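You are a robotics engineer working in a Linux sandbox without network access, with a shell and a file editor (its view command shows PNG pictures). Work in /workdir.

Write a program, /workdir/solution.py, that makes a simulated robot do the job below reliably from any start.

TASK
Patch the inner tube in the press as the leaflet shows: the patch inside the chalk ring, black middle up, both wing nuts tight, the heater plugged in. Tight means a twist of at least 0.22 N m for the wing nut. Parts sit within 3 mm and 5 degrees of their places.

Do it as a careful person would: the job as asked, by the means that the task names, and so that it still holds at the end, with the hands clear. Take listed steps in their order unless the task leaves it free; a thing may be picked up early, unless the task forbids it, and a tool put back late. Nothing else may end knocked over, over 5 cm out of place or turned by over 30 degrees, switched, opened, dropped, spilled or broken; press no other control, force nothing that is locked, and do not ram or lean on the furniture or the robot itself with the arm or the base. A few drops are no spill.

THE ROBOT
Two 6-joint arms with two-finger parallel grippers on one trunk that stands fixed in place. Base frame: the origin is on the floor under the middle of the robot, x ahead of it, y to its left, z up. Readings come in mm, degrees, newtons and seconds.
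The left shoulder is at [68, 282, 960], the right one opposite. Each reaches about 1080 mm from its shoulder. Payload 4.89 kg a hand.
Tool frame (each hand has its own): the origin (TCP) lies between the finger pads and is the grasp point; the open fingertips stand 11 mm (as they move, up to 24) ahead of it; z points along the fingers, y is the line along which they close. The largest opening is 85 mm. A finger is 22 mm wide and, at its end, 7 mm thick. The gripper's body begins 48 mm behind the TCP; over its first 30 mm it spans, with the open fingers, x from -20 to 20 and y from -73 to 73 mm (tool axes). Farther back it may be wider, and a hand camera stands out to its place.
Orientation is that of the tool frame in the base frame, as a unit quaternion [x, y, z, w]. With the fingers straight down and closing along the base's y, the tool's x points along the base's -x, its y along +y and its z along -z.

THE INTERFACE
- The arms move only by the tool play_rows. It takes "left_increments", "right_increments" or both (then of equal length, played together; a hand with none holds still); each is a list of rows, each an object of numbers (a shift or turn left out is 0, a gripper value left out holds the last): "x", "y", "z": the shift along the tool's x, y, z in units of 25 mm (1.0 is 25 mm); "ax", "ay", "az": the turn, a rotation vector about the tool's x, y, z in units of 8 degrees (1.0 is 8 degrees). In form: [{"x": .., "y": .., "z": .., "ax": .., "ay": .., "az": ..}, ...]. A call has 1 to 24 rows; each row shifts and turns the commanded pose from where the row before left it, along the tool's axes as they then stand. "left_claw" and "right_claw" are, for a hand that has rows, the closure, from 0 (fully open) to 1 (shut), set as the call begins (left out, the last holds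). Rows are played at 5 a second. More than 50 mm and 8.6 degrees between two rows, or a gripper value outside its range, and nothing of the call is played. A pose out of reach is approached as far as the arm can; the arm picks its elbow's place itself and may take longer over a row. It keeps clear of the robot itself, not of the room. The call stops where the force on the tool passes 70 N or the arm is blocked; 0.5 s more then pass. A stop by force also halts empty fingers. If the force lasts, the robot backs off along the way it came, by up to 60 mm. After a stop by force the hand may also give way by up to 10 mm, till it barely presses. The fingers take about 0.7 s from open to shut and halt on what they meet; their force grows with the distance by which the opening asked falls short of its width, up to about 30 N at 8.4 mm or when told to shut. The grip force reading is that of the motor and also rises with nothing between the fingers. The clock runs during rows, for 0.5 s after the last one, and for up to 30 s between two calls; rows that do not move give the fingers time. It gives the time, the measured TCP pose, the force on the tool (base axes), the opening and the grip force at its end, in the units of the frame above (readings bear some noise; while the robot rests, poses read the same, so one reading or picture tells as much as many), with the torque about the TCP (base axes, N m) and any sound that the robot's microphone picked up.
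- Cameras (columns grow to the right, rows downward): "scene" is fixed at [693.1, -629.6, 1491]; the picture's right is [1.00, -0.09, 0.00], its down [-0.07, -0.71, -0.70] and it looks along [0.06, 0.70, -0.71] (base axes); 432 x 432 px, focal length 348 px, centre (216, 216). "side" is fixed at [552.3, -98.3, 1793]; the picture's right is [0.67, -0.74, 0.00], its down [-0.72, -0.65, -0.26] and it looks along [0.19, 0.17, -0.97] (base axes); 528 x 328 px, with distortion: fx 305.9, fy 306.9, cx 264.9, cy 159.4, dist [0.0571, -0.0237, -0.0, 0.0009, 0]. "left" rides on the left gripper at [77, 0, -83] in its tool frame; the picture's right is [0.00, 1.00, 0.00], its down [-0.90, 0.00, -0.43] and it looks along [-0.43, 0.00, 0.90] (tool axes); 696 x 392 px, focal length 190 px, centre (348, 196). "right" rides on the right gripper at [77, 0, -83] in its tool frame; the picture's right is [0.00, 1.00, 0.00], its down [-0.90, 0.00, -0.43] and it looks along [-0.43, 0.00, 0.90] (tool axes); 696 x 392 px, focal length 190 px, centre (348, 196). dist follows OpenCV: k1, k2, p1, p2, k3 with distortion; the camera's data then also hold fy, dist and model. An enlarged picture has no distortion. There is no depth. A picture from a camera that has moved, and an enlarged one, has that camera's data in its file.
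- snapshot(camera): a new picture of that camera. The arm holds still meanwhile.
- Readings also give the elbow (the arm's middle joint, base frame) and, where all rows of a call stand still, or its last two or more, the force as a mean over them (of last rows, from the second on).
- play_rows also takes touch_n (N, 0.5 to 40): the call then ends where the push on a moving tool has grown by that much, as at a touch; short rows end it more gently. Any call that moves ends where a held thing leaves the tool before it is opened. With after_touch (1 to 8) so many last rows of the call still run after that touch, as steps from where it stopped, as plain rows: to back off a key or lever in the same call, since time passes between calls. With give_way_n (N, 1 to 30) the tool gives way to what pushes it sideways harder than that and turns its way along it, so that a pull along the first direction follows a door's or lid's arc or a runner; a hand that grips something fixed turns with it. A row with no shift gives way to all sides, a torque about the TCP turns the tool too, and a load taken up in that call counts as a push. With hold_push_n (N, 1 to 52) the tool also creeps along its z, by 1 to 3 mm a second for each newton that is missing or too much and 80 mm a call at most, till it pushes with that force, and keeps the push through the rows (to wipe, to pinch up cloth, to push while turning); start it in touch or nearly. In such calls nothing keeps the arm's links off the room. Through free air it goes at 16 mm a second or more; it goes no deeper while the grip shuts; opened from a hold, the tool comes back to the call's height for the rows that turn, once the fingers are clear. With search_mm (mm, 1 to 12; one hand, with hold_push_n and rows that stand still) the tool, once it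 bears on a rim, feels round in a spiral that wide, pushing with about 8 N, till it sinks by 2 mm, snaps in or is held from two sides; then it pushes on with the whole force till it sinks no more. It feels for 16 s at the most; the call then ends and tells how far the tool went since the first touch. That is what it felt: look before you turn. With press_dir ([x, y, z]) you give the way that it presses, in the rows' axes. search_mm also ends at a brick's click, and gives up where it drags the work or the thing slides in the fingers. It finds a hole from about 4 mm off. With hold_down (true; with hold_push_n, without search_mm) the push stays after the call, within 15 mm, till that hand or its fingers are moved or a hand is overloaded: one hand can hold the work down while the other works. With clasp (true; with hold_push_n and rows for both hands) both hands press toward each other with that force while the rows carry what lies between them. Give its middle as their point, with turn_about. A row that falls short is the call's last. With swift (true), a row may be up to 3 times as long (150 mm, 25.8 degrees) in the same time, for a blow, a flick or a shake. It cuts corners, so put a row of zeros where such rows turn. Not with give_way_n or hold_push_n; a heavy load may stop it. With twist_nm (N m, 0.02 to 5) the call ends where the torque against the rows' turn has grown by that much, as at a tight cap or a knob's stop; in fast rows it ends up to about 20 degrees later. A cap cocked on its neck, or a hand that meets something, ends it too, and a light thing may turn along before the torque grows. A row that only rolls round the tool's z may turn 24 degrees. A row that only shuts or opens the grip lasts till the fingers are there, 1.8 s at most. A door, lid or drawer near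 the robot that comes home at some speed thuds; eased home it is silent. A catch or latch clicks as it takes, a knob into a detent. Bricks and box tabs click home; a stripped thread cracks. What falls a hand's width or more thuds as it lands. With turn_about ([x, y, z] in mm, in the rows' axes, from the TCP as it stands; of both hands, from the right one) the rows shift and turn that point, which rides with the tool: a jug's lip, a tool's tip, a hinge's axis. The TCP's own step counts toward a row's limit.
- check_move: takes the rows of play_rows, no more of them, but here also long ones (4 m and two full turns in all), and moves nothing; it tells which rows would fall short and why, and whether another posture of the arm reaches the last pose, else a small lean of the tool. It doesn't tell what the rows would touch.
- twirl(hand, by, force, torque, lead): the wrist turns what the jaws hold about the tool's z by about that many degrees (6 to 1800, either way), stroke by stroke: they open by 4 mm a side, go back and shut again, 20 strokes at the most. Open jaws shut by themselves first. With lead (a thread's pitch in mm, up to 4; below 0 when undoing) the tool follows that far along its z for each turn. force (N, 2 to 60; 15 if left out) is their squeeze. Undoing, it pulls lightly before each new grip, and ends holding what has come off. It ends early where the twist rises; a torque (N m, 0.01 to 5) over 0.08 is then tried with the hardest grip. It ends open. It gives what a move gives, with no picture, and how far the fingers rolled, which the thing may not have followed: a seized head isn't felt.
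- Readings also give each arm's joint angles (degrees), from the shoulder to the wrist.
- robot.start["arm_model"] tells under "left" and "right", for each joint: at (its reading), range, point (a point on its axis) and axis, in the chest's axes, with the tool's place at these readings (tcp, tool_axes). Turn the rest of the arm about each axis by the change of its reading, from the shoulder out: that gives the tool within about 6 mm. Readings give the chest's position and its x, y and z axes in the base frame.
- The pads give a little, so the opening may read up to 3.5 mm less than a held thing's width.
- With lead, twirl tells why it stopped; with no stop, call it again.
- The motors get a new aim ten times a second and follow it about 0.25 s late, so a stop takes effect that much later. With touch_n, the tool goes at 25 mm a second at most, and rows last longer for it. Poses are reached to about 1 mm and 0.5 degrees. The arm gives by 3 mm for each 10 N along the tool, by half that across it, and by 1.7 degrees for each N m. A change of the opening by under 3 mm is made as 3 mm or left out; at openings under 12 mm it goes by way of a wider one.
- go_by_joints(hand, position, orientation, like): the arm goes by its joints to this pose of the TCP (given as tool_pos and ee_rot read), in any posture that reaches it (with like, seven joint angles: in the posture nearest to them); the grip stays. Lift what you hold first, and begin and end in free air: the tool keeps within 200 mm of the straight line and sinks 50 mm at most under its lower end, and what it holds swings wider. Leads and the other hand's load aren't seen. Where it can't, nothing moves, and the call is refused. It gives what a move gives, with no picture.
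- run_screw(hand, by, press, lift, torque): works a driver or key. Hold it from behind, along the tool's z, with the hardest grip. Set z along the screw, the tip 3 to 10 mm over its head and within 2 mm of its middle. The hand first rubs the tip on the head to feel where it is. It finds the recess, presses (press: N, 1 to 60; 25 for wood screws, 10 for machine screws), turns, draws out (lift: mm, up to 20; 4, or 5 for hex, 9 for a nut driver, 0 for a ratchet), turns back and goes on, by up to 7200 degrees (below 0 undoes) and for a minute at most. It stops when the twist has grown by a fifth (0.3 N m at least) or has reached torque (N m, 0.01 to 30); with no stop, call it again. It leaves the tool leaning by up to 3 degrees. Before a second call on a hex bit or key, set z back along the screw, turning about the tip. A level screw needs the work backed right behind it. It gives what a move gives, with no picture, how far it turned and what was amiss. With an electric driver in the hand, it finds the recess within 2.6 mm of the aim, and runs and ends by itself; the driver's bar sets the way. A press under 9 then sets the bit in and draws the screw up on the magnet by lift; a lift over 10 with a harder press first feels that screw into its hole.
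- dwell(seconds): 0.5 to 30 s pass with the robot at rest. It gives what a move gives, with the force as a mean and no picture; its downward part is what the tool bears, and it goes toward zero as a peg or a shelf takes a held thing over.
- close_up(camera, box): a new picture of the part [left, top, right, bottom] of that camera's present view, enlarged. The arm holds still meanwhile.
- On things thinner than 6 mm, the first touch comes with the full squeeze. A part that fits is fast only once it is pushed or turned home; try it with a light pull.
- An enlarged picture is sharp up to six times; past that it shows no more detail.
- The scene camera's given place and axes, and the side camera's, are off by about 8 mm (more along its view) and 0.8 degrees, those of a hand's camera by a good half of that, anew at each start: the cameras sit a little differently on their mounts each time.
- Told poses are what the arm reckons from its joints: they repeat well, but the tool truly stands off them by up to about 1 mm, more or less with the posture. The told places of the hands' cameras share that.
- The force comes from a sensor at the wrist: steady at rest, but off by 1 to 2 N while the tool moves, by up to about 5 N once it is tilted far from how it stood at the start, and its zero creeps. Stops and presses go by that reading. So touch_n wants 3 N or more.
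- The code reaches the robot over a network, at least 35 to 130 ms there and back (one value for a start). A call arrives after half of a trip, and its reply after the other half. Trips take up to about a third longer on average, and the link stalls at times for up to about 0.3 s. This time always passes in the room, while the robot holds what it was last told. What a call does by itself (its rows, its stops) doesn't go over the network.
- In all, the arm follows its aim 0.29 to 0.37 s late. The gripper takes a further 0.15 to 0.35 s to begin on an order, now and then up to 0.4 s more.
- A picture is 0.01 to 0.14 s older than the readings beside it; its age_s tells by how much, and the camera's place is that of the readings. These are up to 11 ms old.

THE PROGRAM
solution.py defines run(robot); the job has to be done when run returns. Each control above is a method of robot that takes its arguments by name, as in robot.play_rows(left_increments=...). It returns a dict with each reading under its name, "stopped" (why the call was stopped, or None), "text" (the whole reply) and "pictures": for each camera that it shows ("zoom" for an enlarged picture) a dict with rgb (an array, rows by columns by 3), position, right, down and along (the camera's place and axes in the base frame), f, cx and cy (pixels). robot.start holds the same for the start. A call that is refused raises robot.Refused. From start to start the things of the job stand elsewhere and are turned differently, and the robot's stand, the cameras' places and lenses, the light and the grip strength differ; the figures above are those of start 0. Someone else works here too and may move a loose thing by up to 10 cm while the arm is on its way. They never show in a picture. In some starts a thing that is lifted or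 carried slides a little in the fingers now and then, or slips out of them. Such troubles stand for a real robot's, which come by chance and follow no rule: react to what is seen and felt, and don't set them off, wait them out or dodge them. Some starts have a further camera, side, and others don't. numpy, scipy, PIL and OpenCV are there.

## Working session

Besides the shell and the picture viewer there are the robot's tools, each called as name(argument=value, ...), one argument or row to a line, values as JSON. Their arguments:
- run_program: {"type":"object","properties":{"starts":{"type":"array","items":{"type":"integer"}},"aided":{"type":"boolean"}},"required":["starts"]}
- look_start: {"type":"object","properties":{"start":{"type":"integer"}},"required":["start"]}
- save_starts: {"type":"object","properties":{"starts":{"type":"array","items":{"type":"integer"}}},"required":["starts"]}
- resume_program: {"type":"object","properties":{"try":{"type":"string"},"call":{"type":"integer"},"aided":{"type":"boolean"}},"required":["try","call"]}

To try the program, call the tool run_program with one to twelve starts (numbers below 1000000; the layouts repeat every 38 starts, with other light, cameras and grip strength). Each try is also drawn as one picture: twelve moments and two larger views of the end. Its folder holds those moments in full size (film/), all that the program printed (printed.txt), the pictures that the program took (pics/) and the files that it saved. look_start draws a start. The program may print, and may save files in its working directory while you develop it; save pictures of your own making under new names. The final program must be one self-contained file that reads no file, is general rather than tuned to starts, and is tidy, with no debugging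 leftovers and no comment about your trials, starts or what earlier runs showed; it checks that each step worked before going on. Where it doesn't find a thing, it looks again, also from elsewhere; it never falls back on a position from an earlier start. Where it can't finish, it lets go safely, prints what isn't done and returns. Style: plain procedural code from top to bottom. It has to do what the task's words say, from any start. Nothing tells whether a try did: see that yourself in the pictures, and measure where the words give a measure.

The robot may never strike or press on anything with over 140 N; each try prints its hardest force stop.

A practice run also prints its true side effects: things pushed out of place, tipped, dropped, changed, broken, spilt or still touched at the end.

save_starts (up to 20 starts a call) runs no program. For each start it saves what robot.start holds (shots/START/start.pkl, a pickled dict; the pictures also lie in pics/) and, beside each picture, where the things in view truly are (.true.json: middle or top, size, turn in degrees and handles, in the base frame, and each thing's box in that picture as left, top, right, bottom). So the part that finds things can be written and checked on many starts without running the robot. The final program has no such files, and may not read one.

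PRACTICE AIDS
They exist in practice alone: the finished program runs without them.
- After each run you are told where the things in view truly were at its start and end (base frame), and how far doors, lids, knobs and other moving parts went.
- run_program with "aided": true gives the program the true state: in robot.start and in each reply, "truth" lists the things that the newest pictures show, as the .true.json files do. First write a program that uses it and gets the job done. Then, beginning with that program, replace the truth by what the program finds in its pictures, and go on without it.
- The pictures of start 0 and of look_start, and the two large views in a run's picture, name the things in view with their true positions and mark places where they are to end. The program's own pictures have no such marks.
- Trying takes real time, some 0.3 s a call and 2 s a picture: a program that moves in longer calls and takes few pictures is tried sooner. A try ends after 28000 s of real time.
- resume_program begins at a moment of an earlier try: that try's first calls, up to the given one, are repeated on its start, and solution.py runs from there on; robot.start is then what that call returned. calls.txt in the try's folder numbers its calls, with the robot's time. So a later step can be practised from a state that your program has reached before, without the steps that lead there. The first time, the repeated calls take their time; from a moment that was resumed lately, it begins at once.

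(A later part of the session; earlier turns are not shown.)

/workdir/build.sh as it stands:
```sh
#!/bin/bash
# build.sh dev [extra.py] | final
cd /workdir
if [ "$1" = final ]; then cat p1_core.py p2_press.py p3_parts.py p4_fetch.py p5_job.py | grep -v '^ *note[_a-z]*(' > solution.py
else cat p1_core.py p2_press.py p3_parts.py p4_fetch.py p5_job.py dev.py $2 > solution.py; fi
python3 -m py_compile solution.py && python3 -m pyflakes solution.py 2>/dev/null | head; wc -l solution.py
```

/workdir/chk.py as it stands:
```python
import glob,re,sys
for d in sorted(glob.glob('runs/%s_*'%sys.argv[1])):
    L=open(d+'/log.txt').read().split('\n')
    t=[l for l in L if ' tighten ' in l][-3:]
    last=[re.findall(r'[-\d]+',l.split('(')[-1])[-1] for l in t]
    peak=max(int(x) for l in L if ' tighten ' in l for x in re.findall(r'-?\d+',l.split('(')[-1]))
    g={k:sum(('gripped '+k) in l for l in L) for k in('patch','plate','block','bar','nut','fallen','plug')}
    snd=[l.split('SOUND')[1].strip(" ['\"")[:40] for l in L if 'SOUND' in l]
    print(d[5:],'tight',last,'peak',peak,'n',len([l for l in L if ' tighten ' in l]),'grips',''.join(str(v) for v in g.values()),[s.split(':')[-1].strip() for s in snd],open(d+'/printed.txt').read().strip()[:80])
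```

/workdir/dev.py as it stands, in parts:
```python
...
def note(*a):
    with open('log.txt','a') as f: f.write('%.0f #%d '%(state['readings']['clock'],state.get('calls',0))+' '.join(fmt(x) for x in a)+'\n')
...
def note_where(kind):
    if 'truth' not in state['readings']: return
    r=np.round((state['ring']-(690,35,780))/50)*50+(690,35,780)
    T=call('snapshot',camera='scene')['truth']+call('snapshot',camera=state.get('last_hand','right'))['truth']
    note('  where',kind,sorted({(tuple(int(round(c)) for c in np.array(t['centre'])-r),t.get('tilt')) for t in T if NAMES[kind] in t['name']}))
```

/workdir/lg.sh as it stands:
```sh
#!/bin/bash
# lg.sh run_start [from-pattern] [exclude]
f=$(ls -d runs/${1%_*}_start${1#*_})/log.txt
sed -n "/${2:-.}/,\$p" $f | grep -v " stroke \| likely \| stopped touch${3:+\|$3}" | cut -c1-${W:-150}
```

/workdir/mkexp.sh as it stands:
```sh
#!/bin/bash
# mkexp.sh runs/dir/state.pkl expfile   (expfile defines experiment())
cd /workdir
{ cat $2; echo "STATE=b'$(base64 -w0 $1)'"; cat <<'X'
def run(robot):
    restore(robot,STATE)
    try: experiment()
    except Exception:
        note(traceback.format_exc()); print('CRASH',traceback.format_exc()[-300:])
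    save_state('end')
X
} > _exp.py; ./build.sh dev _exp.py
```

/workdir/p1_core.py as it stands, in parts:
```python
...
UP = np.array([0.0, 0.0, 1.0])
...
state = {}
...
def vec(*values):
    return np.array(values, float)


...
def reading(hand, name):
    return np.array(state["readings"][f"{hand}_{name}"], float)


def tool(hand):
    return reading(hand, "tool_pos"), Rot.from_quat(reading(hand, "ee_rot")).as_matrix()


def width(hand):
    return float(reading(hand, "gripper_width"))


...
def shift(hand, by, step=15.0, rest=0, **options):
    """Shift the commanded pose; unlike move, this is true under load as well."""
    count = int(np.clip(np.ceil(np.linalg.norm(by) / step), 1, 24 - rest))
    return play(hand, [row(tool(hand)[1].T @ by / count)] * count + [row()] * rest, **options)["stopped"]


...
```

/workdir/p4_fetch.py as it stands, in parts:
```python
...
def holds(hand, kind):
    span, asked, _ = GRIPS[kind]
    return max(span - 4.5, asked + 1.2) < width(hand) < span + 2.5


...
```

run_program(
  starts=[88,89,90,91,92,93,94,95,96,97,98,99],
)

```text
start 88: the program ran to its end; ended at 757 s after 441 calls; force stops 0; side effects: none; picture: runs/051_start88/film.png
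truly, at the start (base frame, mm): rubber patch middle [587.0, 41.0, 761.0], turned -109.0 degrees; round mould plate middle [584.0, -68.0, 744.0], turned -41.0 degrees; heater block middle [674.0, 148.0, 762.0], turned 173.0 degrees; clamp bar middle [749.0, -343.0, 745.0], turned -172.0 degrees; wing nut middle [606.0, -224.0, 750.0], turned 152.0 degrees; wing nut middle [611.0, -287.0, 750.0], turned -64.0 degrees; heater plug middle [863.0, -219.0, 749.0], turned 89.0 degrees; patch rest middle [587.0, 41.0, 750.0], turned -109.0 degrees
truly, at the end (base frame, mm): rubber patch middle [740.0, -115.0, 781.0], turned -136.0 degrees; round mould plate middle [741.0, -115.0, 787.0], turned -64.0 degrees; heater block middle [740.0, -116.0, 813.0], turned 90.0 degrees; clamp bar middle [741.0, -115.0, 822.0], turned -90.0 degrees; wing nut middle [686.0, -115.0, 837.0], turned 177.0 degrees; wing nut middle [794.0, -115.0, 837.0], turned -24.0 degrees; heater plug middle [740.0, -116.0, 848.0], turned 0.0 degrees; blue lead middle [629.0, 411.0, 743.0]; orange lead middle [629.0, 509.0, 743.0]; blue plug middle [726.0, 434.0, 746.0], turned -90.0 degrees; orange plug middle [726.0, 486.0, 746.0], turned -90.0 degrees; blue plug middle [726.0, 388.0, 746.0], turned -90.0 degrees; orange plug middle [726.0, 532.0, 746.0], turned -90.0 degrees; purple plug middle [726.0, 584.0, 746.0], turned -90.0 degrees

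start 89: the program ran to its end; ended at 753 s after 457 calls; force stops 0; side effects: none; picture: runs/051_start89/film.png
truly, at the start (base frame, mm): rubber patch middle [709.0, 95.0, 761.0], turned -86.0 degrees; round mould plate middle [706.0, -82.0, 744.0], turned 157.0 degrees; heater block middle [759.0, 266.0, 762.0], turned -137.0 degrees; clamp bar middle [763.0, -337.0, 745.0], turned -61.0 degrees; wing nut middle [698.0, -219.0, 750.0], turned 22.0 degrees; wing nut middle [764.0, -222.0, 750.0], turned 144.0 degrees; heater plug middle [974.0, -171.0, 749.0], turned 83.0 degrees; patch rest middle [709.0, 95.0, 750.0], turned -86.0 degrees
truly, at the end (base frame, mm): rubber patch middle [840.0, -64.0, 781.0], turned -123.0 degrees; round mould plate middle [840.0, -65.0, 787.0], turned 133.0 degrees; heater block middle [840.0, -66.0, 813.0], turned -90.0 degrees; clamp bar middle [840.0, -65.0, 822.0], turned -90.0 degrees; wing nut middle [894.0, -65.0, 837.0], turned -22.0 degrees; wing nut middle [786.0, -65.0, 837.0], turned 160.0 degrees; heater plug middle [840.0, -66.0, 848.0], turned 0.0 degrees; blue lead middle [729.0, 461.0, 743.0]; orange lead middle [729.0, 559.0, 743.0]

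start 90: the program ran to its end; ended at 757 s after 443 calls; force stops 0; side effects: none; picture: runs/051_start90/film.png
truly, at the start (base frame, mm): rubber patch middle [679.0, 35.0, 761.0], turned -103.0 degrees; round mould plate middle [901.0, 119.0, 744.0], turned -44.0 degrees; heater block middle [819.0, 330.0, 762.0], turned 128.0 degrees; clamp bar middle [864.0, -338.0, 745.0], turned 10.0 degrees; wing nut middle [745.0, -173.0, 750.0], turned 151.0 degrees; wing nut middle [715.0, -86.0, 750.0], turned -111.0 degrees; heater plug middle [958.0, -184.0, 749.0], turned 84.0 degrees; patch rest middle [679.0, 35.0, 750.0], turned -103.0 degrees
truly, at the end (base frame, mm): rubber patch middle [841.0, -65.0, 781.0], turned -129.0 degrees; round mould plate middle [840.0, -65.0, 787.0], turned -7.0 degrees; heater block middle [841.0, -65.0, 813.0], turned 90.0 degrees; clamp bar middle [840.0, -65.0, 822.0], turned 90.0 degrees; wing nut middle [786.0, -65.0, 837.0], turned 172.0 degrees; wing nut middle [894.0, -65.0, 837.0], turned 153.0 degrees; heater plug middle [841.0, -65.0, 848.0], turned 0.0 degrees; blue lead middle [729.0, 461.0, 743.0]; orange lead middle [729.0, 559.0, 743.0]

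start 91: the program ran to its end; ended at 790 s after 481 calls; force stops 0; side effects: none; picture: runs/051_start91/film.png
truly, at the start (base frame, mm): rubber patch middle [677.0, 23.0, 761.0], turned -68.0 degrees; round mould plate middle [686.0, 110.0, 744.0], turned -91.0 degrees; heater block middle [696.0, 246.0, 762.0], turned -3.0 degrees; clamp bar middle [715.0, -394.0, 745.0], turned -70.0 degrees; wing nut middle [624.0, -145.0, 750.0], turned 112.0 degrees; wing nut middle [641.0, -81.0, 750.0], turned 138.0 degrees; heater plug middle [909.0, -248.0, 749.0], turned 88.0 degrees; patch rest middle [677.0, 23.0, 750.0], turned -68.0 degrees; blue lead middle [679.0, 411.0, 743.0]; blue plug middle [776.0, 388.0, 746.0], turned -90.0 degrees
truly, at the end (base frame, mm): rubber patch middle [791.0, -116.0, 781.0], turned -102.0 degrees; round mould plate middle [791.0, -116.0, 787.0], turned -129.0 degrees; heater block middle [790.0, -115.0, 813.0], turned -91.0 degrees; clamp bar middle [790.0, -116.0, 822.0], turned -90.0 degrees; wing nut middle [844.0, -115.0, 837.0], turned -22.0 degrees; wing nut middle [736.0, -115.0, 837.0], turned 165.0 degrees; heater plug middle [789.0, -115.0, 848.0], turned 0.0 degrees; blue lead middle [679.0, 411.0, 743.0]; orange lead middle [679.0, 509.0, 743.0]; blue plug middle [776.0, 434.0, 746.0], turned -90.0 degrees; orange plug middle [776.0, 486.0, 746.0], turned -90.0 degrees

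start 92: the program ran to its end; ended at 932 s after 577 calls; force stops 0; side effects: none; picture: runs/051_start92/film.png
truly, at the start (base frame, mm): rubber patch middle [584.0, 5.0, 761.0], turned -85.0 degrees; round mould plate middle [749.0, -279.0, 744.0], turned -30.0 degrees; heater block middle [630.0, 168.0, 762.0], turned -179.0 degrees; clamp bar middle [747.0, -410.0, 745.0], turned 138.0 degrees; wing nut middle [613.0, -118.0, 750.0], turned -83.0 degrees; wing nut middle [612.0, -357.0, 750.0], turned 147.0 degrees; heater plug middle [836.0, -266.0, 749.0], turned 92.0 degrees; blue lead middle [629.0, 411.0, 743.0]; blue plug middle [726.0, 388.0, 746.0], turned -90.0 degrees; blue plug middle [726.0, 434.0, 746.0], turned -90.0 degrees; patch rest middle [584.0, 5.0, 750.0], turned -85.0 degrees; orange lead middle [629.0, 509.0, 743.0]; orange plug middle [726.0, 486.0, 746.0], turned -90.0 degrees
truly, at the end (base frame, mm): rubber patch middle [740.0, -114.0, 781.0], turned 52.0 degrees; round mould plate middle [740.0, -115.0, 787.0], turned -59.0 degrees; heater block middle [740.0, -116.0, 813.0], turned 90.0 degrees; clamp bar middle [741.0, -115.0, 822.0], turned 90.0 degrees; wing nut middle [794.0, -115.0, 837.0], turned -18.0 degrees; wing nut middle [686.0, -115.0, 837.0], turned 161.0 degrees; heater plug middle [740.0, -116.0, 848.0], turned 0.0 degrees; blue lead middle [629.0, 411.0, 743.0]; orange lead middle [629.0, 509.0, 743.0]; blue plug middle [726.0, 434.0, 746.0], turned -90.0 degrees; orange plug middle [726.0, 486.0, 746.0], turned -90.0 degrees; blue plug middle [726.0, 388.0, 746.0], turned -90.0 degrees; orange plug middle [726.0, 532.0, 746.0], turned -90.0 degrees; purple plug middle [726.0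, 584.0, 746.0], turned -90.0 degrees

start 93: the program ran to its end; ended at 766 s after 436 calls; force stops 0; side effects: none; picture: runs/051_start93/film.png
truly, at the start (base frame, mm): rubber patch middle [666.0, 31.0, 761.0], turned -100.0 degrees; round mould plate middle [695.0, 260.0, 744.0], turned 18.0 degrees; heater block middle [816.0, 305.0, 762.0], turned -81.0 degrees; clamp bar middle [977.0, -344.0, 745.0], turned 72.0 degrees; wing nut middle [811.0, -357.0, 750.0], turned -45.0 degrees; wing nut middle [675.0, -197.0, 750.0], turned -76.0 degrees; heater plug middle [961.0, -153.0, 749.0], turned 83.0 degrees; patch rest middle [666.0, 31.0, 750.0], turned -100.0 degrees
truly, at the end (base frame, mm): rubber patch middle [840.0, -15.0, 781.0], turned -119.0 degrees; round mould plate middle [841.0, -15.0, 787.0], turned 24.0 degrees; heater block middle [841.0, -15.0, 813.0], turned -91.0 degrees; clamp bar middle [840.0, -15.0, 822.0], turned 90.0 degrees; wing nut middle [786.0, -15.0, 837.0], turned -26.0 degrees; wing nut middle [894.0, -15.0, 837.0], turned -10.0 degrees; heater plug middle [841.0, -15.0, 848.0], turned 0.0 degrees; blue lead middle [729.0, 511.0, 743.0]; orange lead middle [729.0, 609.0, 743.0]

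start 94: the program ran to its end; ended at 792 s after 478 calls; force stops 0; side effects: none; picture: runs/051_start94/film.png
truly, at the start (base frame, mm): rubber patch middle [785.0, -13.0, 761.0], turned -111.0 degrees; round mould plate middle [911.0, 73.0, 744.0], turned 43.0 degrees; heater block middle [808.0, 182.0, 762.0], turned -93.0 degrees; clamp bar middle [952.0, -469.0, 745.0], turned -101.0 degrees; wing nut middle [748.0, -307.0, 750.0], turned 177.0 degrees; wing nut middle [745.0, -181.0, 750.0], turned -97.0 degrees; heater plug middle [1005.0, -309.0, 749.0], turned 87.0 degrees; patch rest middle [785.0, -13.0, 750.0], turned -111.0 degrees; blue lead middle [779.0, 361.0, 743.0]
truly, at the end (base frame, mm): rubber patch middle [891.0, -166.0, 781.0], turned -126.0 degrees; round mould plate middle [891.0, -166.0, 787.0], turned 19.0 degrees; heater block middle [890.0, -166.0, 813.0], turned -90.0 degrees; clamp bar middle [890.0, -165.0, 822.0], turned -90.0 degrees; wing nut middle [836.0, -165.0, 837.0], turned 155.0 degrees; wing nut middle [944.0, -165.0, 837.0], turned 167.0 degrees; heater plug middle [890.0, -166.0, 848.0], turned 0.0 degrees

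start 95: the program ran to its end; ended at 757 s after 448 calls; force stops 0; side effects: none; picture: runs/051_start95/film.png
truly, at the start (base frame, mm): rubber patch middle [696.0, 18.0, 761.0], turned -81.0 degrees; round mould plate middle [630.0, -128.0, 744.0], turned 136.0 degrees; heater block middle [720.0, 168.0, 762.0], turned 110.0 degrees; clamp bar middle [716.0, -457.0, 745.0], turned 84.0 degrees; wing nut middle [703.0, -344.0, 750.0], turned -30.0 degrees; wing nut middle [660.0, -285.0, 750.0], turned -54.0 degrees; heater plug middle [899.0, -240.0, 749.0], turned 96.0 degrees; patch rest middle [696.0, 18.0, 750.0], turned -81.0 degrees
truly, at the end (base frame, mm): rubber patch middle [790.0, -165.0, 781.0], turned -113.0 degrees; round mould plate middle [791.0, -165.0, 787.0], turned 124.0 degrees; heater block middle [791.0, -165.0, 813.0], turned 90.0 degrees; clamp bar middle [791.0, -166.0, 822.0], turned 90.0 degrees; wing nut middle [736.0, -165.0, 837.0], turned -22.0 degrees; wing nut middle [844.0, -165.0, 837.0], turned -21.0 degrees; heater plug middle [790.0, -166.0, 848.0], turned 0.0 degrees; orange lead middle [679.0, 459.0, 743.0]; blue lead middle [679.0, 361.0, 743.0]; orange plug middle [776.0, 436.0, 746.0], turned -90.0 degrees; orange plug middle [776.0, 482.0, 746.0], turned -90.0 degrees

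start 96: the program ran to its end; ended at 892 s after 498 calls; force stops 0; side effects: none; picture: runs/051_start96/film.png
truly, at the start (base frame, mm): rubber patch middle [587.0, 115.0, 761.0], turned -58.0 degrees; round mould plate middle [684.0, 71.0, 744.0], turned 0.0 degrees; heater block middle [660.0, 243.0, 762.0], turned -126.0 degrees; clamp bar middle [605.0, -115.0, 745.0], turned -27.0 degrees; wing nut middle [853.0, -267.0, 748.0], turned 32.0 degrees; wing nut middle [574.0, -319.0, 750.0], turned 70.0 degrees; heater plug middle [858.0, -195.0, 749.0], turned 87.0 degrees; patch rest middle [587.0, 115.0, 750.0], turned -58.0 degrees; blue plug middle [726.0, 438.0, 746.0], turned -90.0 degrees; blue lead middle [629.0, 461.0, 743.0]; blue plug middle [726.0, 484.0, 746.0], turned -90.0 degrees; orange plug middle [726.0, 536.0, 746.0], turned -90.0 degrees; orange lead middle [629.0, 559.0, 743.0]; orange plug middle [726.0, 582.0, 746.0], turned -90.0 degrees
truly, at the end (base frame, mm): rubber patch middle [740.0, -65.0, 781.0], turned -91.0 degrees; round mould plate middle [741.0, -65.0, 787.0], turned 8.0 degrees; heater block middle [740.0, -66.0, 813.0], turned -90.0 degrees; clamp bar middle [740.0, -65.0, 822.0], turned -90.0 degrees; wing nut middle [686.0, -65.0, 837.0], turned 167.0 degrees; wing nut middle [794.0, -65.0, 837.0], turned -23.0 degrees; heater plug middle [740.0, -66.0, 848.0], turned 0.0 degrees; blue lead middle [629.0, 461.0, 743.0]; orange lead middle [629.0, 559.0, 743.0]; blue plug middle [726.0, 438.0, 746.0], turned -90.0 degrees; blue plug middle [726.0, 484.0, 746.0], turned -90.0 degrees; orange plug middle [726.0, 536.0, 746.0], turned -90.0 degrees; orange plug middle [726.0, 582.0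, 746.0], turned -90.0 degrees

start 97: the program ran to its end; ended at 779 s after 445 calls; force stops 0; side effects: none; picture: runs/051_start97/film.png
truly, at the start (base frame, mm): rubber patch middle [685.0, 132.0, 761.0], turned -73.0 degrees; round mould plate middle [735.0, 271.0, 744.0], turned -43.0 degrees; heater block middle [656.0, 404.0, 762.0], turned 24.0 degrees; clamp bar middle [793.0, -265.0, 745.0], turned 85.0 degrees; wing nut middle [707.0, -3.0, 750.0], turned -170.0 degrees; wing nut middle [691.0, -149.0, 750.0], turned -92.0 degrees; heater plug middle [999.0, -81.0, 749.0], turned 86.0 degrees; blue lead middle [729.0, 561.0, 743.0]; patch rest middle [685.0, 132.0, 750.0], turned -73.0 degrees; blue plug middle [826.0, 538.0, 746.0], turned -90.0 degrees
truly, at the end (base frame, mm): rubber patch middle [841.0, 35.0, 781.0], turned -103.0 degrees; round mould plate middle [840.0, 35.0, 787.0], turned -39.0 degrees; heater block middle [840.0, 34.0, 813.0], turned 90.0 degrees; clamp bar middle [840.0, 36.0, 822.0], turned 90.0 degrees; wing nut middle [786.0, 35.0, 837.0], turned 152.0 degrees; wing nut middle [894.0, 35.0, 837.0], turned -13.0 degrees; heater plug middle [840.0, 34.0, 848.0], turned 0.0 degrees; blue lead middle [729.0, 561.0, 743.0]

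start 98: the program ran to its end; ended at 735 s after 442 calls; force stops 0; side effects: none; picture: runs/051_start98/film.png
truly, at the start (base frame, mm): rubber patch middle [529.0, -54.0, 761.0], turned -111.0 degrees; round mould plate middle [658.0, 186.0, 744.0], turned -154.0 degrees; heater block middle [626.0, 61.0, 762.0], turned -178.0 degrees; clamp bar middle [589.0, -402.0, 745.0], turned -98.0 degrees; wing nut middle [568.0, -203.0, 750.0], turned 9.0 degrees; wing nut middle [562.0, -155.0, 750.0], turned 92.0 degrees; heater plug middle [836.0, -228.0, 749.0], turned 80.0 degrees; patch rest middle [529.0, -54.0, 750.0], turned -111.0 degrees
truly, at the end (base frame, mm): rubber patch middle [690.0, -115.0, 781.0], turned -134.0 degrees; round mould plate middle [690.0, -115.0, 787.0], turned 168.0 degrees; heater block middle [691.0, -115.0, 813.0], turned 90.0 degrees; clamp bar middle [690.0, -114.0, 822.0], turned -90.0 degrees; wing nut middle [636.0, -115.0, 837.0], turned -12.0 degrees; wing nut middle [744.0, -115.0, 837.0], turned -21.0 degrees; heater plug middle [691.0, -115.0, 848.0], turned 0.0 degrees; blue lead middle [579.0, 411.0, 743.0]; orange lead middle [579.0, 509.0, 743.0]; blue plug middle [676.0, 434.0, 746.0], turned -90.0 degrees; orange plug middle [676.0, 486.0, 746.0], turned -90.0 degrees; blue plug middle [676.0, 388.0, 746.0], turned -90.0 degrees; orange plug middle [676.0, 532.0, 746.0], turned -90.0 degrees; purple plug middle [676.0, 584.0, 746.0], turned -90.0 degrees

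start 99: the program ran to its end; ended at 713 s after 368 calls; force stops 0; side effects: none; picture: runs/051_start99/film.png
truly, at the start (base frame, mm): rubber patch middle [663.0, 135.0, 761.0], turned -94.0 degrees; round mould plate middle [629.0, 0.0, 744.0], turned -140.0 degrees; heater block middle [701.0, 261.0, 762.0], turned 169.0 degrees; clamp bar middle [784.0, -217.0, 745.0], turned 164.0 degrees; wing nut middle [621.0, -141.0, 750.0], turned 29.0 degrees; wing nut middle [651.0, -75.0, 750.0], turned -19.0 degrees; heater plug middle [945.0, -96.0, 749.0], turned 81.0 degrees; patch rest middle [663.0, 135.0, 750.0], turned -94.0 degrees; blue lead middle [679.0, 511.0, 743.0]; blue plug middle [776.0, 488.0, 746.0], turned -90.0 degrees; blue plug middle [776.0, 534.0, 746.0], turned -90.0 degrees
truly, at the end (base frame, mm): rubber patch middle [791.0, -16.0, 781.0], turned -125.0 degrees; round mould plate middle [790.0, -15.0, 787.0], turned -166.0 degrees; heater block middle [790.0, -16.0, 813.0], turned 90.0 degrees; clamp bar middle [873.0, -255.0, 759.0], turned -24.0 degrees; wing nut middle [621.0, -141.0, 750.0], turned 29.0 degrees; wing nut middle [651.0, -75.0, 750.0], turned -19.0 degrees; heater plug middle [945.0, -96.0, 749.0], turned 81.0 degrees; blue lead middle [679.0, 511.0, 743.0]; orange lead middle [679.0, 609.0, 743.0]; blue plug middle [776.0, 488.0, 746.0], turned -90.0 degrees
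Stopped because the bar was not found. Not done: bar, wing nuts, plug
```

```bash
cd /workdir && python3 chk.py 051; W=150 ./lg.sh 051_99 "STEP bar" | head -120
```

```text
051_start88 tight ['30', '30', '32'] peak 48 n 6 grips 1113201 ['snap'] 
051_start89 tight ['30', '36', '37'] peak 47 n 7 grips 1111301 ['snap'] 
051_start90 tight ['32', '32', '34'] peak 43 n 6 grips 1112201 ['snap'] 
051_start91 tight ['30', '34', '30'] peak 55 n 7 grips 1131301 ['thud', 'snap'] 
051_start92 tight ['37', '34', '32'] peak 52 n 7 grips 9211201 ['thud', 'snap'] 
051_start93 tight ['30', '33', '31'] peak 47 n 7 grips 1112201 ['snap'] 
051_start94 tight ['30', '30', '37'] peak 51 n 7 grips 1222201 ['snap'] 
051_start95 tight ['30', '33', '34'] peak 49 n 7 grips 1111301 ['snap'] 
051_start96 tight ['32', '31', '33'] peak 46 n 6 grips 1111221 ['snap'] 
051_start97 tight ['34', '30', '40'] peak 57 n 7 grips 1111201 ['snap'] 
051_start98 tight ['30', '31', '31'] peak 41 n 7 grips 1111201 ['snap'] 
182 #113 STEP bar
198 #118 inspect right ((0.60 bar [784.0 -218.0 741.2] 73.75) (0.57 bar [783.9 -218.0 741.2] 73.56))
198 #118 grasp bar ((3.77 0 0 52.00 -58) (3.89 180 0 52.00 -58) (4.13 0 0 45.00 -58))
206 #121 hover bar 0.53 [783.6 -217.6 741.2] [-0.32 0.36 0.00] -0.07
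213 #126 reached [0.56 -0.25 0.06] [-0.00 -0.00 0.00] [0.20 0.20 0.20]
215 #127 gripped bar 38.10 [32.4] [0.26 -0.25 0.16] [1.00 0.10 0.00]
216 #128 stalled [-45.6 -51.8 0.00] [-0.40 -0.40 -0.20] 38.10 [0.80 1.80 0.30]
229 #134 inspect right ((0.60 bar [784.3 -218.7 741.2] 73.45) (0.57 bar [784.1 -218.9 741.2] 73.21))
229 #134 grasp bar ((3.77 0 0 52.00 -58) (3.89 180 0 52.00 -58) (4.13 0 0 45.00 -58))
238 #137 hover bar 0.50 [784.0 -218.4 741.2] [-0.36 0.29 0.00] -0.06
245 #142 reached [0.22 -0.19 0.26] [-0.00 -0.00 0.00] [-0.20 0.10 0.10]
246 #143 gripped bar 38.10 [32.3] [0.12 -0.39 0.36] [0.10 -0.30 0.00]
248 #144 stalled [-45.6 -51.8 0.00] [-0.70 -1.70 0.50] 38.10 [1.00 -4.0 -0.20]
261 #150 inspect right ((0.59 bar [784.4 -219.3 741.2] 73.06) (0.57 bar [784.7 -219.4 741.2] 72.84))
261 #150 grasp bar ((3.78 0 0 52.00 -58) (3.90 180 0 52.00 -58) (4.14 0 0 45.00 -58))
269 #153 hover bar 0.55 [784.6 -218.9 741.2] [0.28 0.37 0.00] -0.11
276 #158 reached [0.25 0.36 1.16] [-0.00 -0.00 0.00] [-0.50 -0.20 0.00]
279 #159 gripped bar 38.10 [33.1] [0.15 0.36 0.96] [-0.90 -0.10 0.30]
280 #160 stalled [-45.7 -51.7 0.00] [-0.90 -2.20 -0.10] 38.10 [0.20 -3.2 0.60]
293 #166 inspect right ((0.59 bar [785.2 -219.9 741.2] 72.68) (0.56 bar [785.0 -219.7 741.2] 72.48))
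293 #166 grasp bar ((3.63 0 0 52.00 -58) (3.75 180 0 52.00 -58) (3.98 0 0 45.00 -58))
301 #169 hover bar 0.55 [784.9 -219.5 741.2] [-0.24 0.41 0.00] -0.02
308 #174 reached [-0.13 -1.04 0.16] [-0.00 -0.00 0.00] [-0.30 0.00 0.10]
310 #175 gripped bar 38.10 [32.8] [-0.03 -1.14 0.16] [-0.30 -0.10 0.10]
312 #176 stalled [-45.7 -51.7 0.00] [-0.90 -1.70 -0.10] 38.10 [0.30 -4.2 0.30]
324 #182 inspect right ((0.59 bar [785.6 -220.5 741.2] 72.33) (0.55 bar [785.2 -220.2 741.2] 72.15))
324 #182 grasp bar ((3.80 0 0 52.00 -58) (3.92 180 0 52.00 -58) (4.15 0 0 45.00 -58))
333 #185 hover bar 0.53 [785.5 -220.1 741.2] [-0.08 0.42 0.00] -0.06
340 #190 reached [0.76 1.01 -0.04] [-0.00 -0.00 0.00] [-0.40 0.50 0.30]
342 #191 gripped bar 38.10 [32.9] [0.56 1.01 -0.14] [0.80 -0.30 0.10]
343 #192 stalled [-47.8 -53.9 0.00] [-0.30 -0.50 0.00] 38.10 [1.70 1.10 0.20]
356 #198 inspect right ((0.58 bar [786.0 -221.1 741.2] 71.97) (0.53 bar [786.0 -220.8 741.2] 71.82))
356 #198 grasp bar ((3.75 0 0 52.00 -58) (3.87 180 0 52.00 -58) (4.10 0 0 45.00 -58))
364 #201 hover bar 0.47 [785.8 -221.0 741.2] [-0.21 0.16 0.00] -0.11
372 #206 reached [0.86 0.68 0.56] [-0.00 -0.00 0.00] [-0.10 0.20 0.40]
374 #207 gripped bar 38.10 [33.2] [0.96 0.68 0.66] [0.80 -0.50 0.10]
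375 #208 stalled [-47.8 -53.8 0.00] [-0.90 -1.30 0.20] 38.10 [0.00 -1.90 0.00]
388 #214 inspect right ((0.59 bar [786.8 -221.7 741.2] 71.49) (0.53 bar [786.8 -221.3 741.2] 71.34))
388 #214 grasp bar ((3.75 0 0 52.00 -58) (3.87 180 0 52.00 -58) (4.10 0 0 45.00 -58))
396 #217 hover bar 0.48 [786.6 -221.4 741.2] [-0.21 0.39 0.00] -0.03
403 #222 reached [0.13 -0.66 -0.54] [-0.00 -0.00 0.00] [0.20 0.00 0.30]
405 #223 gripped bar 38.10 [33.0] [0.63 -1.26 -1.14] [3.4 -1.40 0.50]
406 #224 stalled [-47.9 -53.8 0.00] [-0.70 -1.30 0.00] 38.10 [1.50 -4.7 0.30]
418 #230 inspect right ((0.58 bar [788.0 -222.6 741.2] 70.96) (0.51 bar [787.7 -222.9 741.2] 70.73))
418 #230 grasp bar ((3.77 0 0 52.00 -58) (3.90 180 0 52.00 -58) (4.13 0 0 45.00 -58))
427 #233 hover bar 0.48 [787.8 -222.5 741.2] [-0.25 0.08 0.00] -0.08
434 #238 reached [-0.48 0.32 0.46] [-0.00 -0.00 0.00] [-0.10 0.20 0.50]
436 #239 gripped bar 38.10 [32.3] [0.32 -0.08 0.76] [5.0 1.00 -0.10]
438 #240 stalled [-47.9 -53.8 0.00] [-2.50 -6.4 0.60] 38.10 [-2.60 -7.9 1.30]
451 #246 inspect right ((0.59 bar [789.5 -224.0 741.2] 69.40) (0.53 bar [789.5 -224.2 741.2] 69.23))
451 #246 grasp bar ((3.70 0 0 52.00 -58) (3.84 180 0 52.00 -58) (4.06 0 0 45.00 -58))
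459 #249 hover bar 0.47 [789.4 -223.2 741.2] [-0.11 0.76 0.00] -0.14
464 #252 reached [0.37 0.19 -0.14] [-0.00 -0.00 0.00] [-0.30 0.30 0.30]
466 #253 gripped bar 38.50 [32.7] [-0.63 0.19 -0.14] [-2.40 1.50 0.40]
468 #254 stalled [-50.4 -55.5 0.00] [-2.60 -5.8 1.10] 38.10 [1.70 -5.3 -0.10]
481 #260 inspect right ((0.59 bar [790.1 -224.7 741.2] 67.29) (0.52 bar [790.1 -225.0 741.2] 67.10))
481 #260 grasp bar ((3.71 0 0 52.00 -58) (3.86 180 0 52.00 -58) (4.06 0 0 45.00 -58))
489 #263 hover bar 0.51 [790.9 -225.3 741.2] [0.74 -0.65 0.00] -1.72
496 #268 reached [-0.39 -0.47 0.56] [-0.00 -0.00 0.00] [0.10 0.00 0.30]
498 #269 gripped bar 0.00 [24.1] [-0.59 -0.37 0.56] [-0.20 0.40 0.40]
511 #275 inspect right ((0.28 bar [879.5 -259.2 741.2] 65.96) (0.20 bar [894.0 -243.8 741.2] 65.82))
516 #277 inspect right ((0.21 bar [883.3 -259.8 741.2] 62.46) (0.13 bar [814.8 -284.4 741.2] 158.24))
524 #281 inspect right ((0.28 bar [882.3 -261.3 741.2] 66.03) (0.21 bar [892.3 -248.1 741.2] 65.93))
534 #285 inspect right ((0.24 bar [885.4 -263.1 741.2] 65.79) (0.24 bar [858.6 -266.4 741.2] 65.83))
557 #295 inspect right ((0.21 bar [868.5 -253.1 741.2] 66.02) (0.20 bar [853.8 -268.3 741.2] 65.67))
561 #297 inspect right ((0.21 bar [887.1 -259.5 741.2] 65.71) (0.16 bar [905.3 -219.2 741.2] 65.64))
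568 #301 inspect right ((0.25 bar [883.6 -266.9 741.2] 65.84) (0.19 bar [854.7 -270.9 741.2] 65.84))
581 #306 inspect left ((0.03 bar [781.3 57.3 740.8] 0.00) (0.02 bar [748.3 91.8 740.8] 0.00))
594 #311 inspect right ((0.32 bar [878.1 -260.5 741.2] 65.98) (0.22 bar [900.5 -210.4 741.2] 65.99))
606 #316 inspect left ((0.00 bar [852.5 403.2 740.8] 0.00) (0.00 bar [806.0 370.2 740.8] 0.00))
618 #321 inspect right ((0.23 bar [864.8 -255.4 741.2] 65.99) (0.20 bar [853.9 -265.1 741.2] 65.68))
638 #331 inspect right ((0.21 bar [867.7 -255.1 741.2] 66.01) (0.20 bar [853.6 -268.0 741.2] 65.70))
642 #333 inspect right ((0.21 bar [888.4 -257.1 741.2] 65.78) (0.17 bar [887.4 -212.7 741.2] 66.03))
649 #337 inspect right ((0.23 bar [857.6 -265.9 741.2] 65.88) (0.22 bar [885.6 -262.7 741.2] 65.82))
672 #347 inspect right ((0.21 bar [867.3 -256.6 741.2] 66.02) (0.20 bar [854.1 -267.5 741.2] 65.62))
676 #349 inspect right ((0.22 bar [887.8 -258.4 741.2] 65.83) (0.17 bar [886.9 -213.1 741.2] 66.04))
682 #353 inspect right ((0.21 bar [856.3 -262.1 741.2] 65.74) (0.20 bar [876.0 -236.2 741.2] 66.04))
703 #363 inspect right ((0.22 bar [868.1 -254.1 741.2] 66.03) (0.19 bar [853.3 -268.7 741.2] 65.73))
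708 #365 inspect right ((0.21 bar [870.5 -252.6 741.2] 65.99) (0.17 bar [905.0 -221.4 741.2] 65.72))
709 #367 inspect right ((0.21 bar [889.1 -255.0 741.2] 65.84) (0.17 bar [889.4 -209.0 741.2] 66.03))
709 #367 Traceback (most recent call last):
  File "solution.py", line 1348, in run
    stack(step)
    ~~~~~^^^^^^
  File "solution.py", line 1052, in stack
    hand, held = fetch(kind, "right", UP * (SEATS[kind] + clear), near)
                 ~~~~~^^^^^^^^^^^^^^^^^^^^^^^^^^^^^^^^^^^^^^^^^^^^^^^^^
  File "solution.py", line 952, in fetch
    hand, shape, place, yaw, view = find(kind, wanted, near)
                                    ~~~~^^^^^^^^^^^^^^^^^^^^
  File "solution.py", line 733, in find
    raise Trouble(f"the {kind} was not found")
<run_path>.Trouble: the bar was not found
Traceback (most recent call last):
  File "/workdir/chk.py", line 6, in <module>
    peak=max(int(x) for l in L if ' tighten ' in l for x in re.findall(r'-?\d+',l.split('(')[-1]))
ValueError: max() iterable argument is empty
```

```bash
cd /workdir && python3 rv.py raw 051_99 118 263 275 277 && cat e5.py e6.py && sed -n 120,130p runs/051_start99/calls.txt
```

```text
def hook(hand,place,out):
    yaw=min((bearing(out),bearing(-out)),key=lambda y:abs(wrist_roll(hand,place,attitude(y))))
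    axes=attitude(yaw,-20*out[:2])
    edge=place+UP*3.5+out*7.5
    at=edge-axes[:,2]*23.8-axes[:,0]*11*np.sign(axes[:,0]@out)
    travel(hand,at+UP*25,axes,opening=0.0,rest=2); settle(hand,at+UP*12,axes)
    move(hand,at,axes,step=2.0,touch_n=4.0)
    note('hooked',tool(hand)[0]-at,reading(hand,'wrist_force'))
    for k in range(22):
        s=shift(hand,out*3+UP*(at[2]-tool(hand)[0][2]),step=5,rest=2)
        if k>3: note('pull',k,tool(hand)[0]-at,reading(hand,'wrist_force'),width(hand),str(s)[:60])
        if s or np.linalg.norm(reading(hand,'wrist_force'))>60 or (tool(hand)[0]-at)@out>30: break
    note_where('bar')
def experiment():
    hand='right'; at,axes=tool(hand); state['last_hand']='right'
    grip(hand,70); shift(hand,UP*50,rest=2)
    T=[t for t in call('snapshot',camera='right')['truth'] if 'clamp bar' in t['name']][0]
    place=vec(*T['centre'][:2],table_height(hand)); out=heading(T['yaw']+90); out*=np.sign(out@off_tube(hand,place)[1])
    hook(hand,place,out)
def experiment():
    state['done']=['patch','plate','block']; state['nuts']=[]
    survey()
    stack('bar')
120 205.8 s play_rows
121 205.9 s close_up
122 207.0 s play_rows
123 207.9 s play_rows
124 208.8 s play_rows
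125 209.6 s play_rows
126 212.9 s play_rows
127 215.0 s play_rows
128 216.3 s play_rows
129 217.6 s play_rows
130 219.1 s play_rows
```

View /workdir/m1.png

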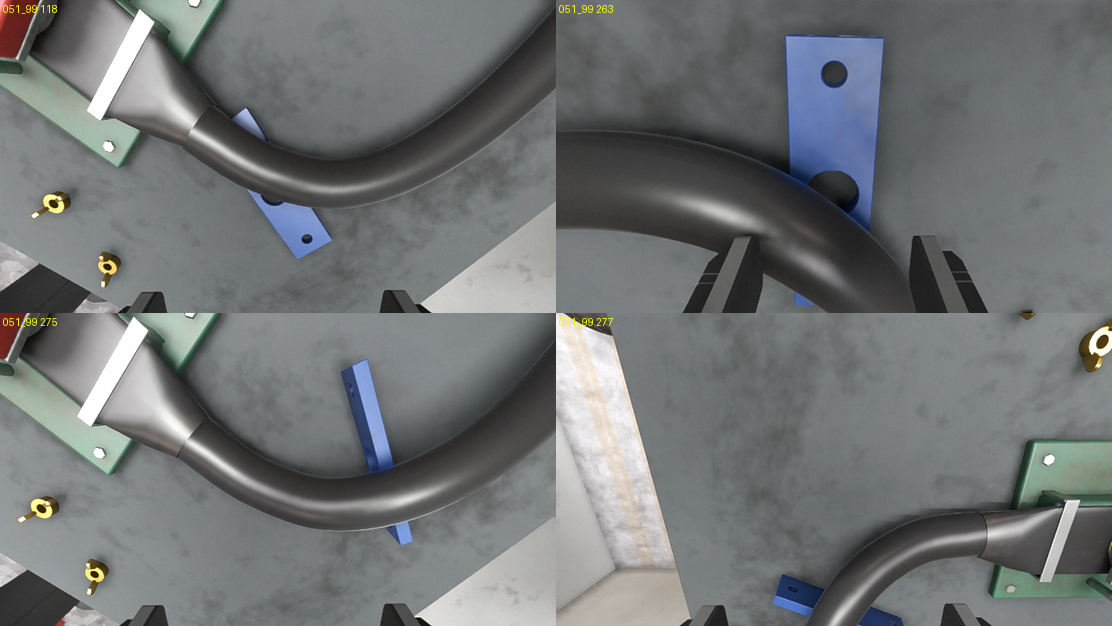

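```bash
cd /workdir && cat > e7.py <<'E'
def experiment():
    hand='right'; at,axes=tool(hand); state['last_hand']='right'
    slide=vec(-45.6,-51.8,0)
    for k in range(40):
        s=shift(hand,at+slide-tool(hand)[0]+UP*0.5,step=5.0,touch_n=25.0)
        note('tug',k,tool(hand)[0]-at,reading(hand,'wrist_force'),width(hand),str(s)[:60] if k<2 else '')
        if k%4==3: note_where('bar')
        if not s or not holds(hand,'bar'): break
    note_where('bar')
E
./mkexp.sh runs/051_start99/state_end.pkl e7.py
```

```text
1437 solution.py
```

resume_program(
  try="051_start99",
  call=127,
  aided=true,
)

```text
start 99: the program ran to its end; ended at 237 s after 26 calls; force stops 0; side effects: tp bar is still touched; picture: runs/052_start99/film.png
truly, at the start (base frame, mm): rubber patch middle [663.0, 135.0, 761.0], turned -94.0 degrees; round mould plate middle [629.0, 0.0, 744.0], turned -140.0 degrees; heater block middle [701.0, 261.0, 762.0], turned 169.0 degrees; clamp bar middle [784.0, -217.0, 745.0], turned 164.0 degrees; wing nut middle [621.0, -141.0, 750.0], turned 29.0 degrees; wing nut middle [651.0, -75.0, 750.0], turned -19.0 degrees; heater plug middle [945.0, -96.0, 749.0], turned 81.0 degrees; patch rest middle [663.0, 135.0, 750.0], turned -94.0 degrees; blue lead middle [679.0, 511.0, 743.0]; blue plug middle [776.0, 488.0, 746.0], turned -90.0 degrees; blue plug middle [776.0, 534.0, 746.0], turned -90.0 degrees
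truly, at the end (base frame, mm): rubber patch middle [791.0, -16.0, 781.0], turned -125.0 degrees; round mould plate middle [790.0, -15.0, 787.0], turned -166.0 degrees; heater block middle [790.0, -16.0, 813.0], turned 90.0 degrees; clamp bar middle [782.0, -218.0, 745.0], turned 160.0 degrees; wing nut middle [621.0, -141.0, 750.0], turned 29.0 degrees; wing nut middle [651.0, -75.0, 750.0], turned -19.0 degrees; heater plug middle [945.0, -96.0, 749.0], turned 81.0 degrees; heater lead middle [1001.0, -135.0, 744.0]; punctured inner tube middle [1003.0, -15.0, 761.0]; blue lead middle [679.0, 511.0, 743.0]; orange lead middle [679.0, 609.0, 743.0]; patch rest middle [663.0, 135.0, 750.0], turned -94.0 degrees; blue plug middle [776.0, 488.0, 746.0], turned -90.0 degrees
```

```bash
cd /workdir && cat runs/052*/log.txt | cut -c1-170
```

```text
216 #369 tug 0 [-0.30 -0.70 0.10] [1.00 1.00 0.00] 38.10 stopped in row 4 (right hand): the force on the tool changed
218 #370 tug 1 [-0.50 -1.00 0.10] [2.30 1.00 0.00] 38.10 stopped in row 4 (right hand): the force on the tool changed
219 #371 tug 2 [-0.70 -1.10 0.20] [1.20 1.70 -0.10] 38.10 
220 #372 tug 3 [-1.00 -2.80 0.40] [-0.10 -2.70 0.60] 38.10 
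220 #374   where bar (((-6 -202 -35) 0))
222 #375 tug 4 [-1.40 -4.0 0.50] [2.70 -2.50 -0.10] 38.10 
223 #376 tug 5 [-2.10 -5.2 0.50] [2.20 -2.30 0.60] 38.10 
224 #377 tug 6 [-2.60 -6.3 0.70] [2.30 -1.10 1.10] 38.10 
226 #378 tug 7 [-4.1 -7.5 1.00] [2.00 -2.10 0.80] 38.10 
226 #380   where bar (((-7 -203 -35) 0))
227 #381 tug 8 [-4.9 -8.9 1.10] [3.4 -3.4 -0.40] 38.10 
228 #382 tug 9 [-5.8 -10.3 1.30] [2.80 -3.2 0.00] 38.10 
230 #383 tug 10 [-7.1 -11.6 1.40] [1.50 -2.10 -0.10] 38.10 
231 #384 tug 11 [-8.2 -14.5 1.80] [-0.30 -6.8 -0.10] 38.10 
231 #386   where bar (((-7 -203 -35) 0))
233 #387 tug 12 [-9.7 -16.2 2.40] [2.00 -3.4 0.50] 38.10 
234 #388 tug 13 [-10.4 -17.3 2.30] [4.1 -0.60 -0.80] 38.10 
235 #389 tug 14 [-11.3 -18.7 3.0] [2.50 -2.80 0.20] 38.10 
236 #390 tug 15 [-14.0 -20.4 2.20] [-0.80 -5.3 -0.50] 27.80 
236 #392   where bar (((-8 -203 -35) 1))
236 #394   where bar (((-8 -203 -35) 1))
```

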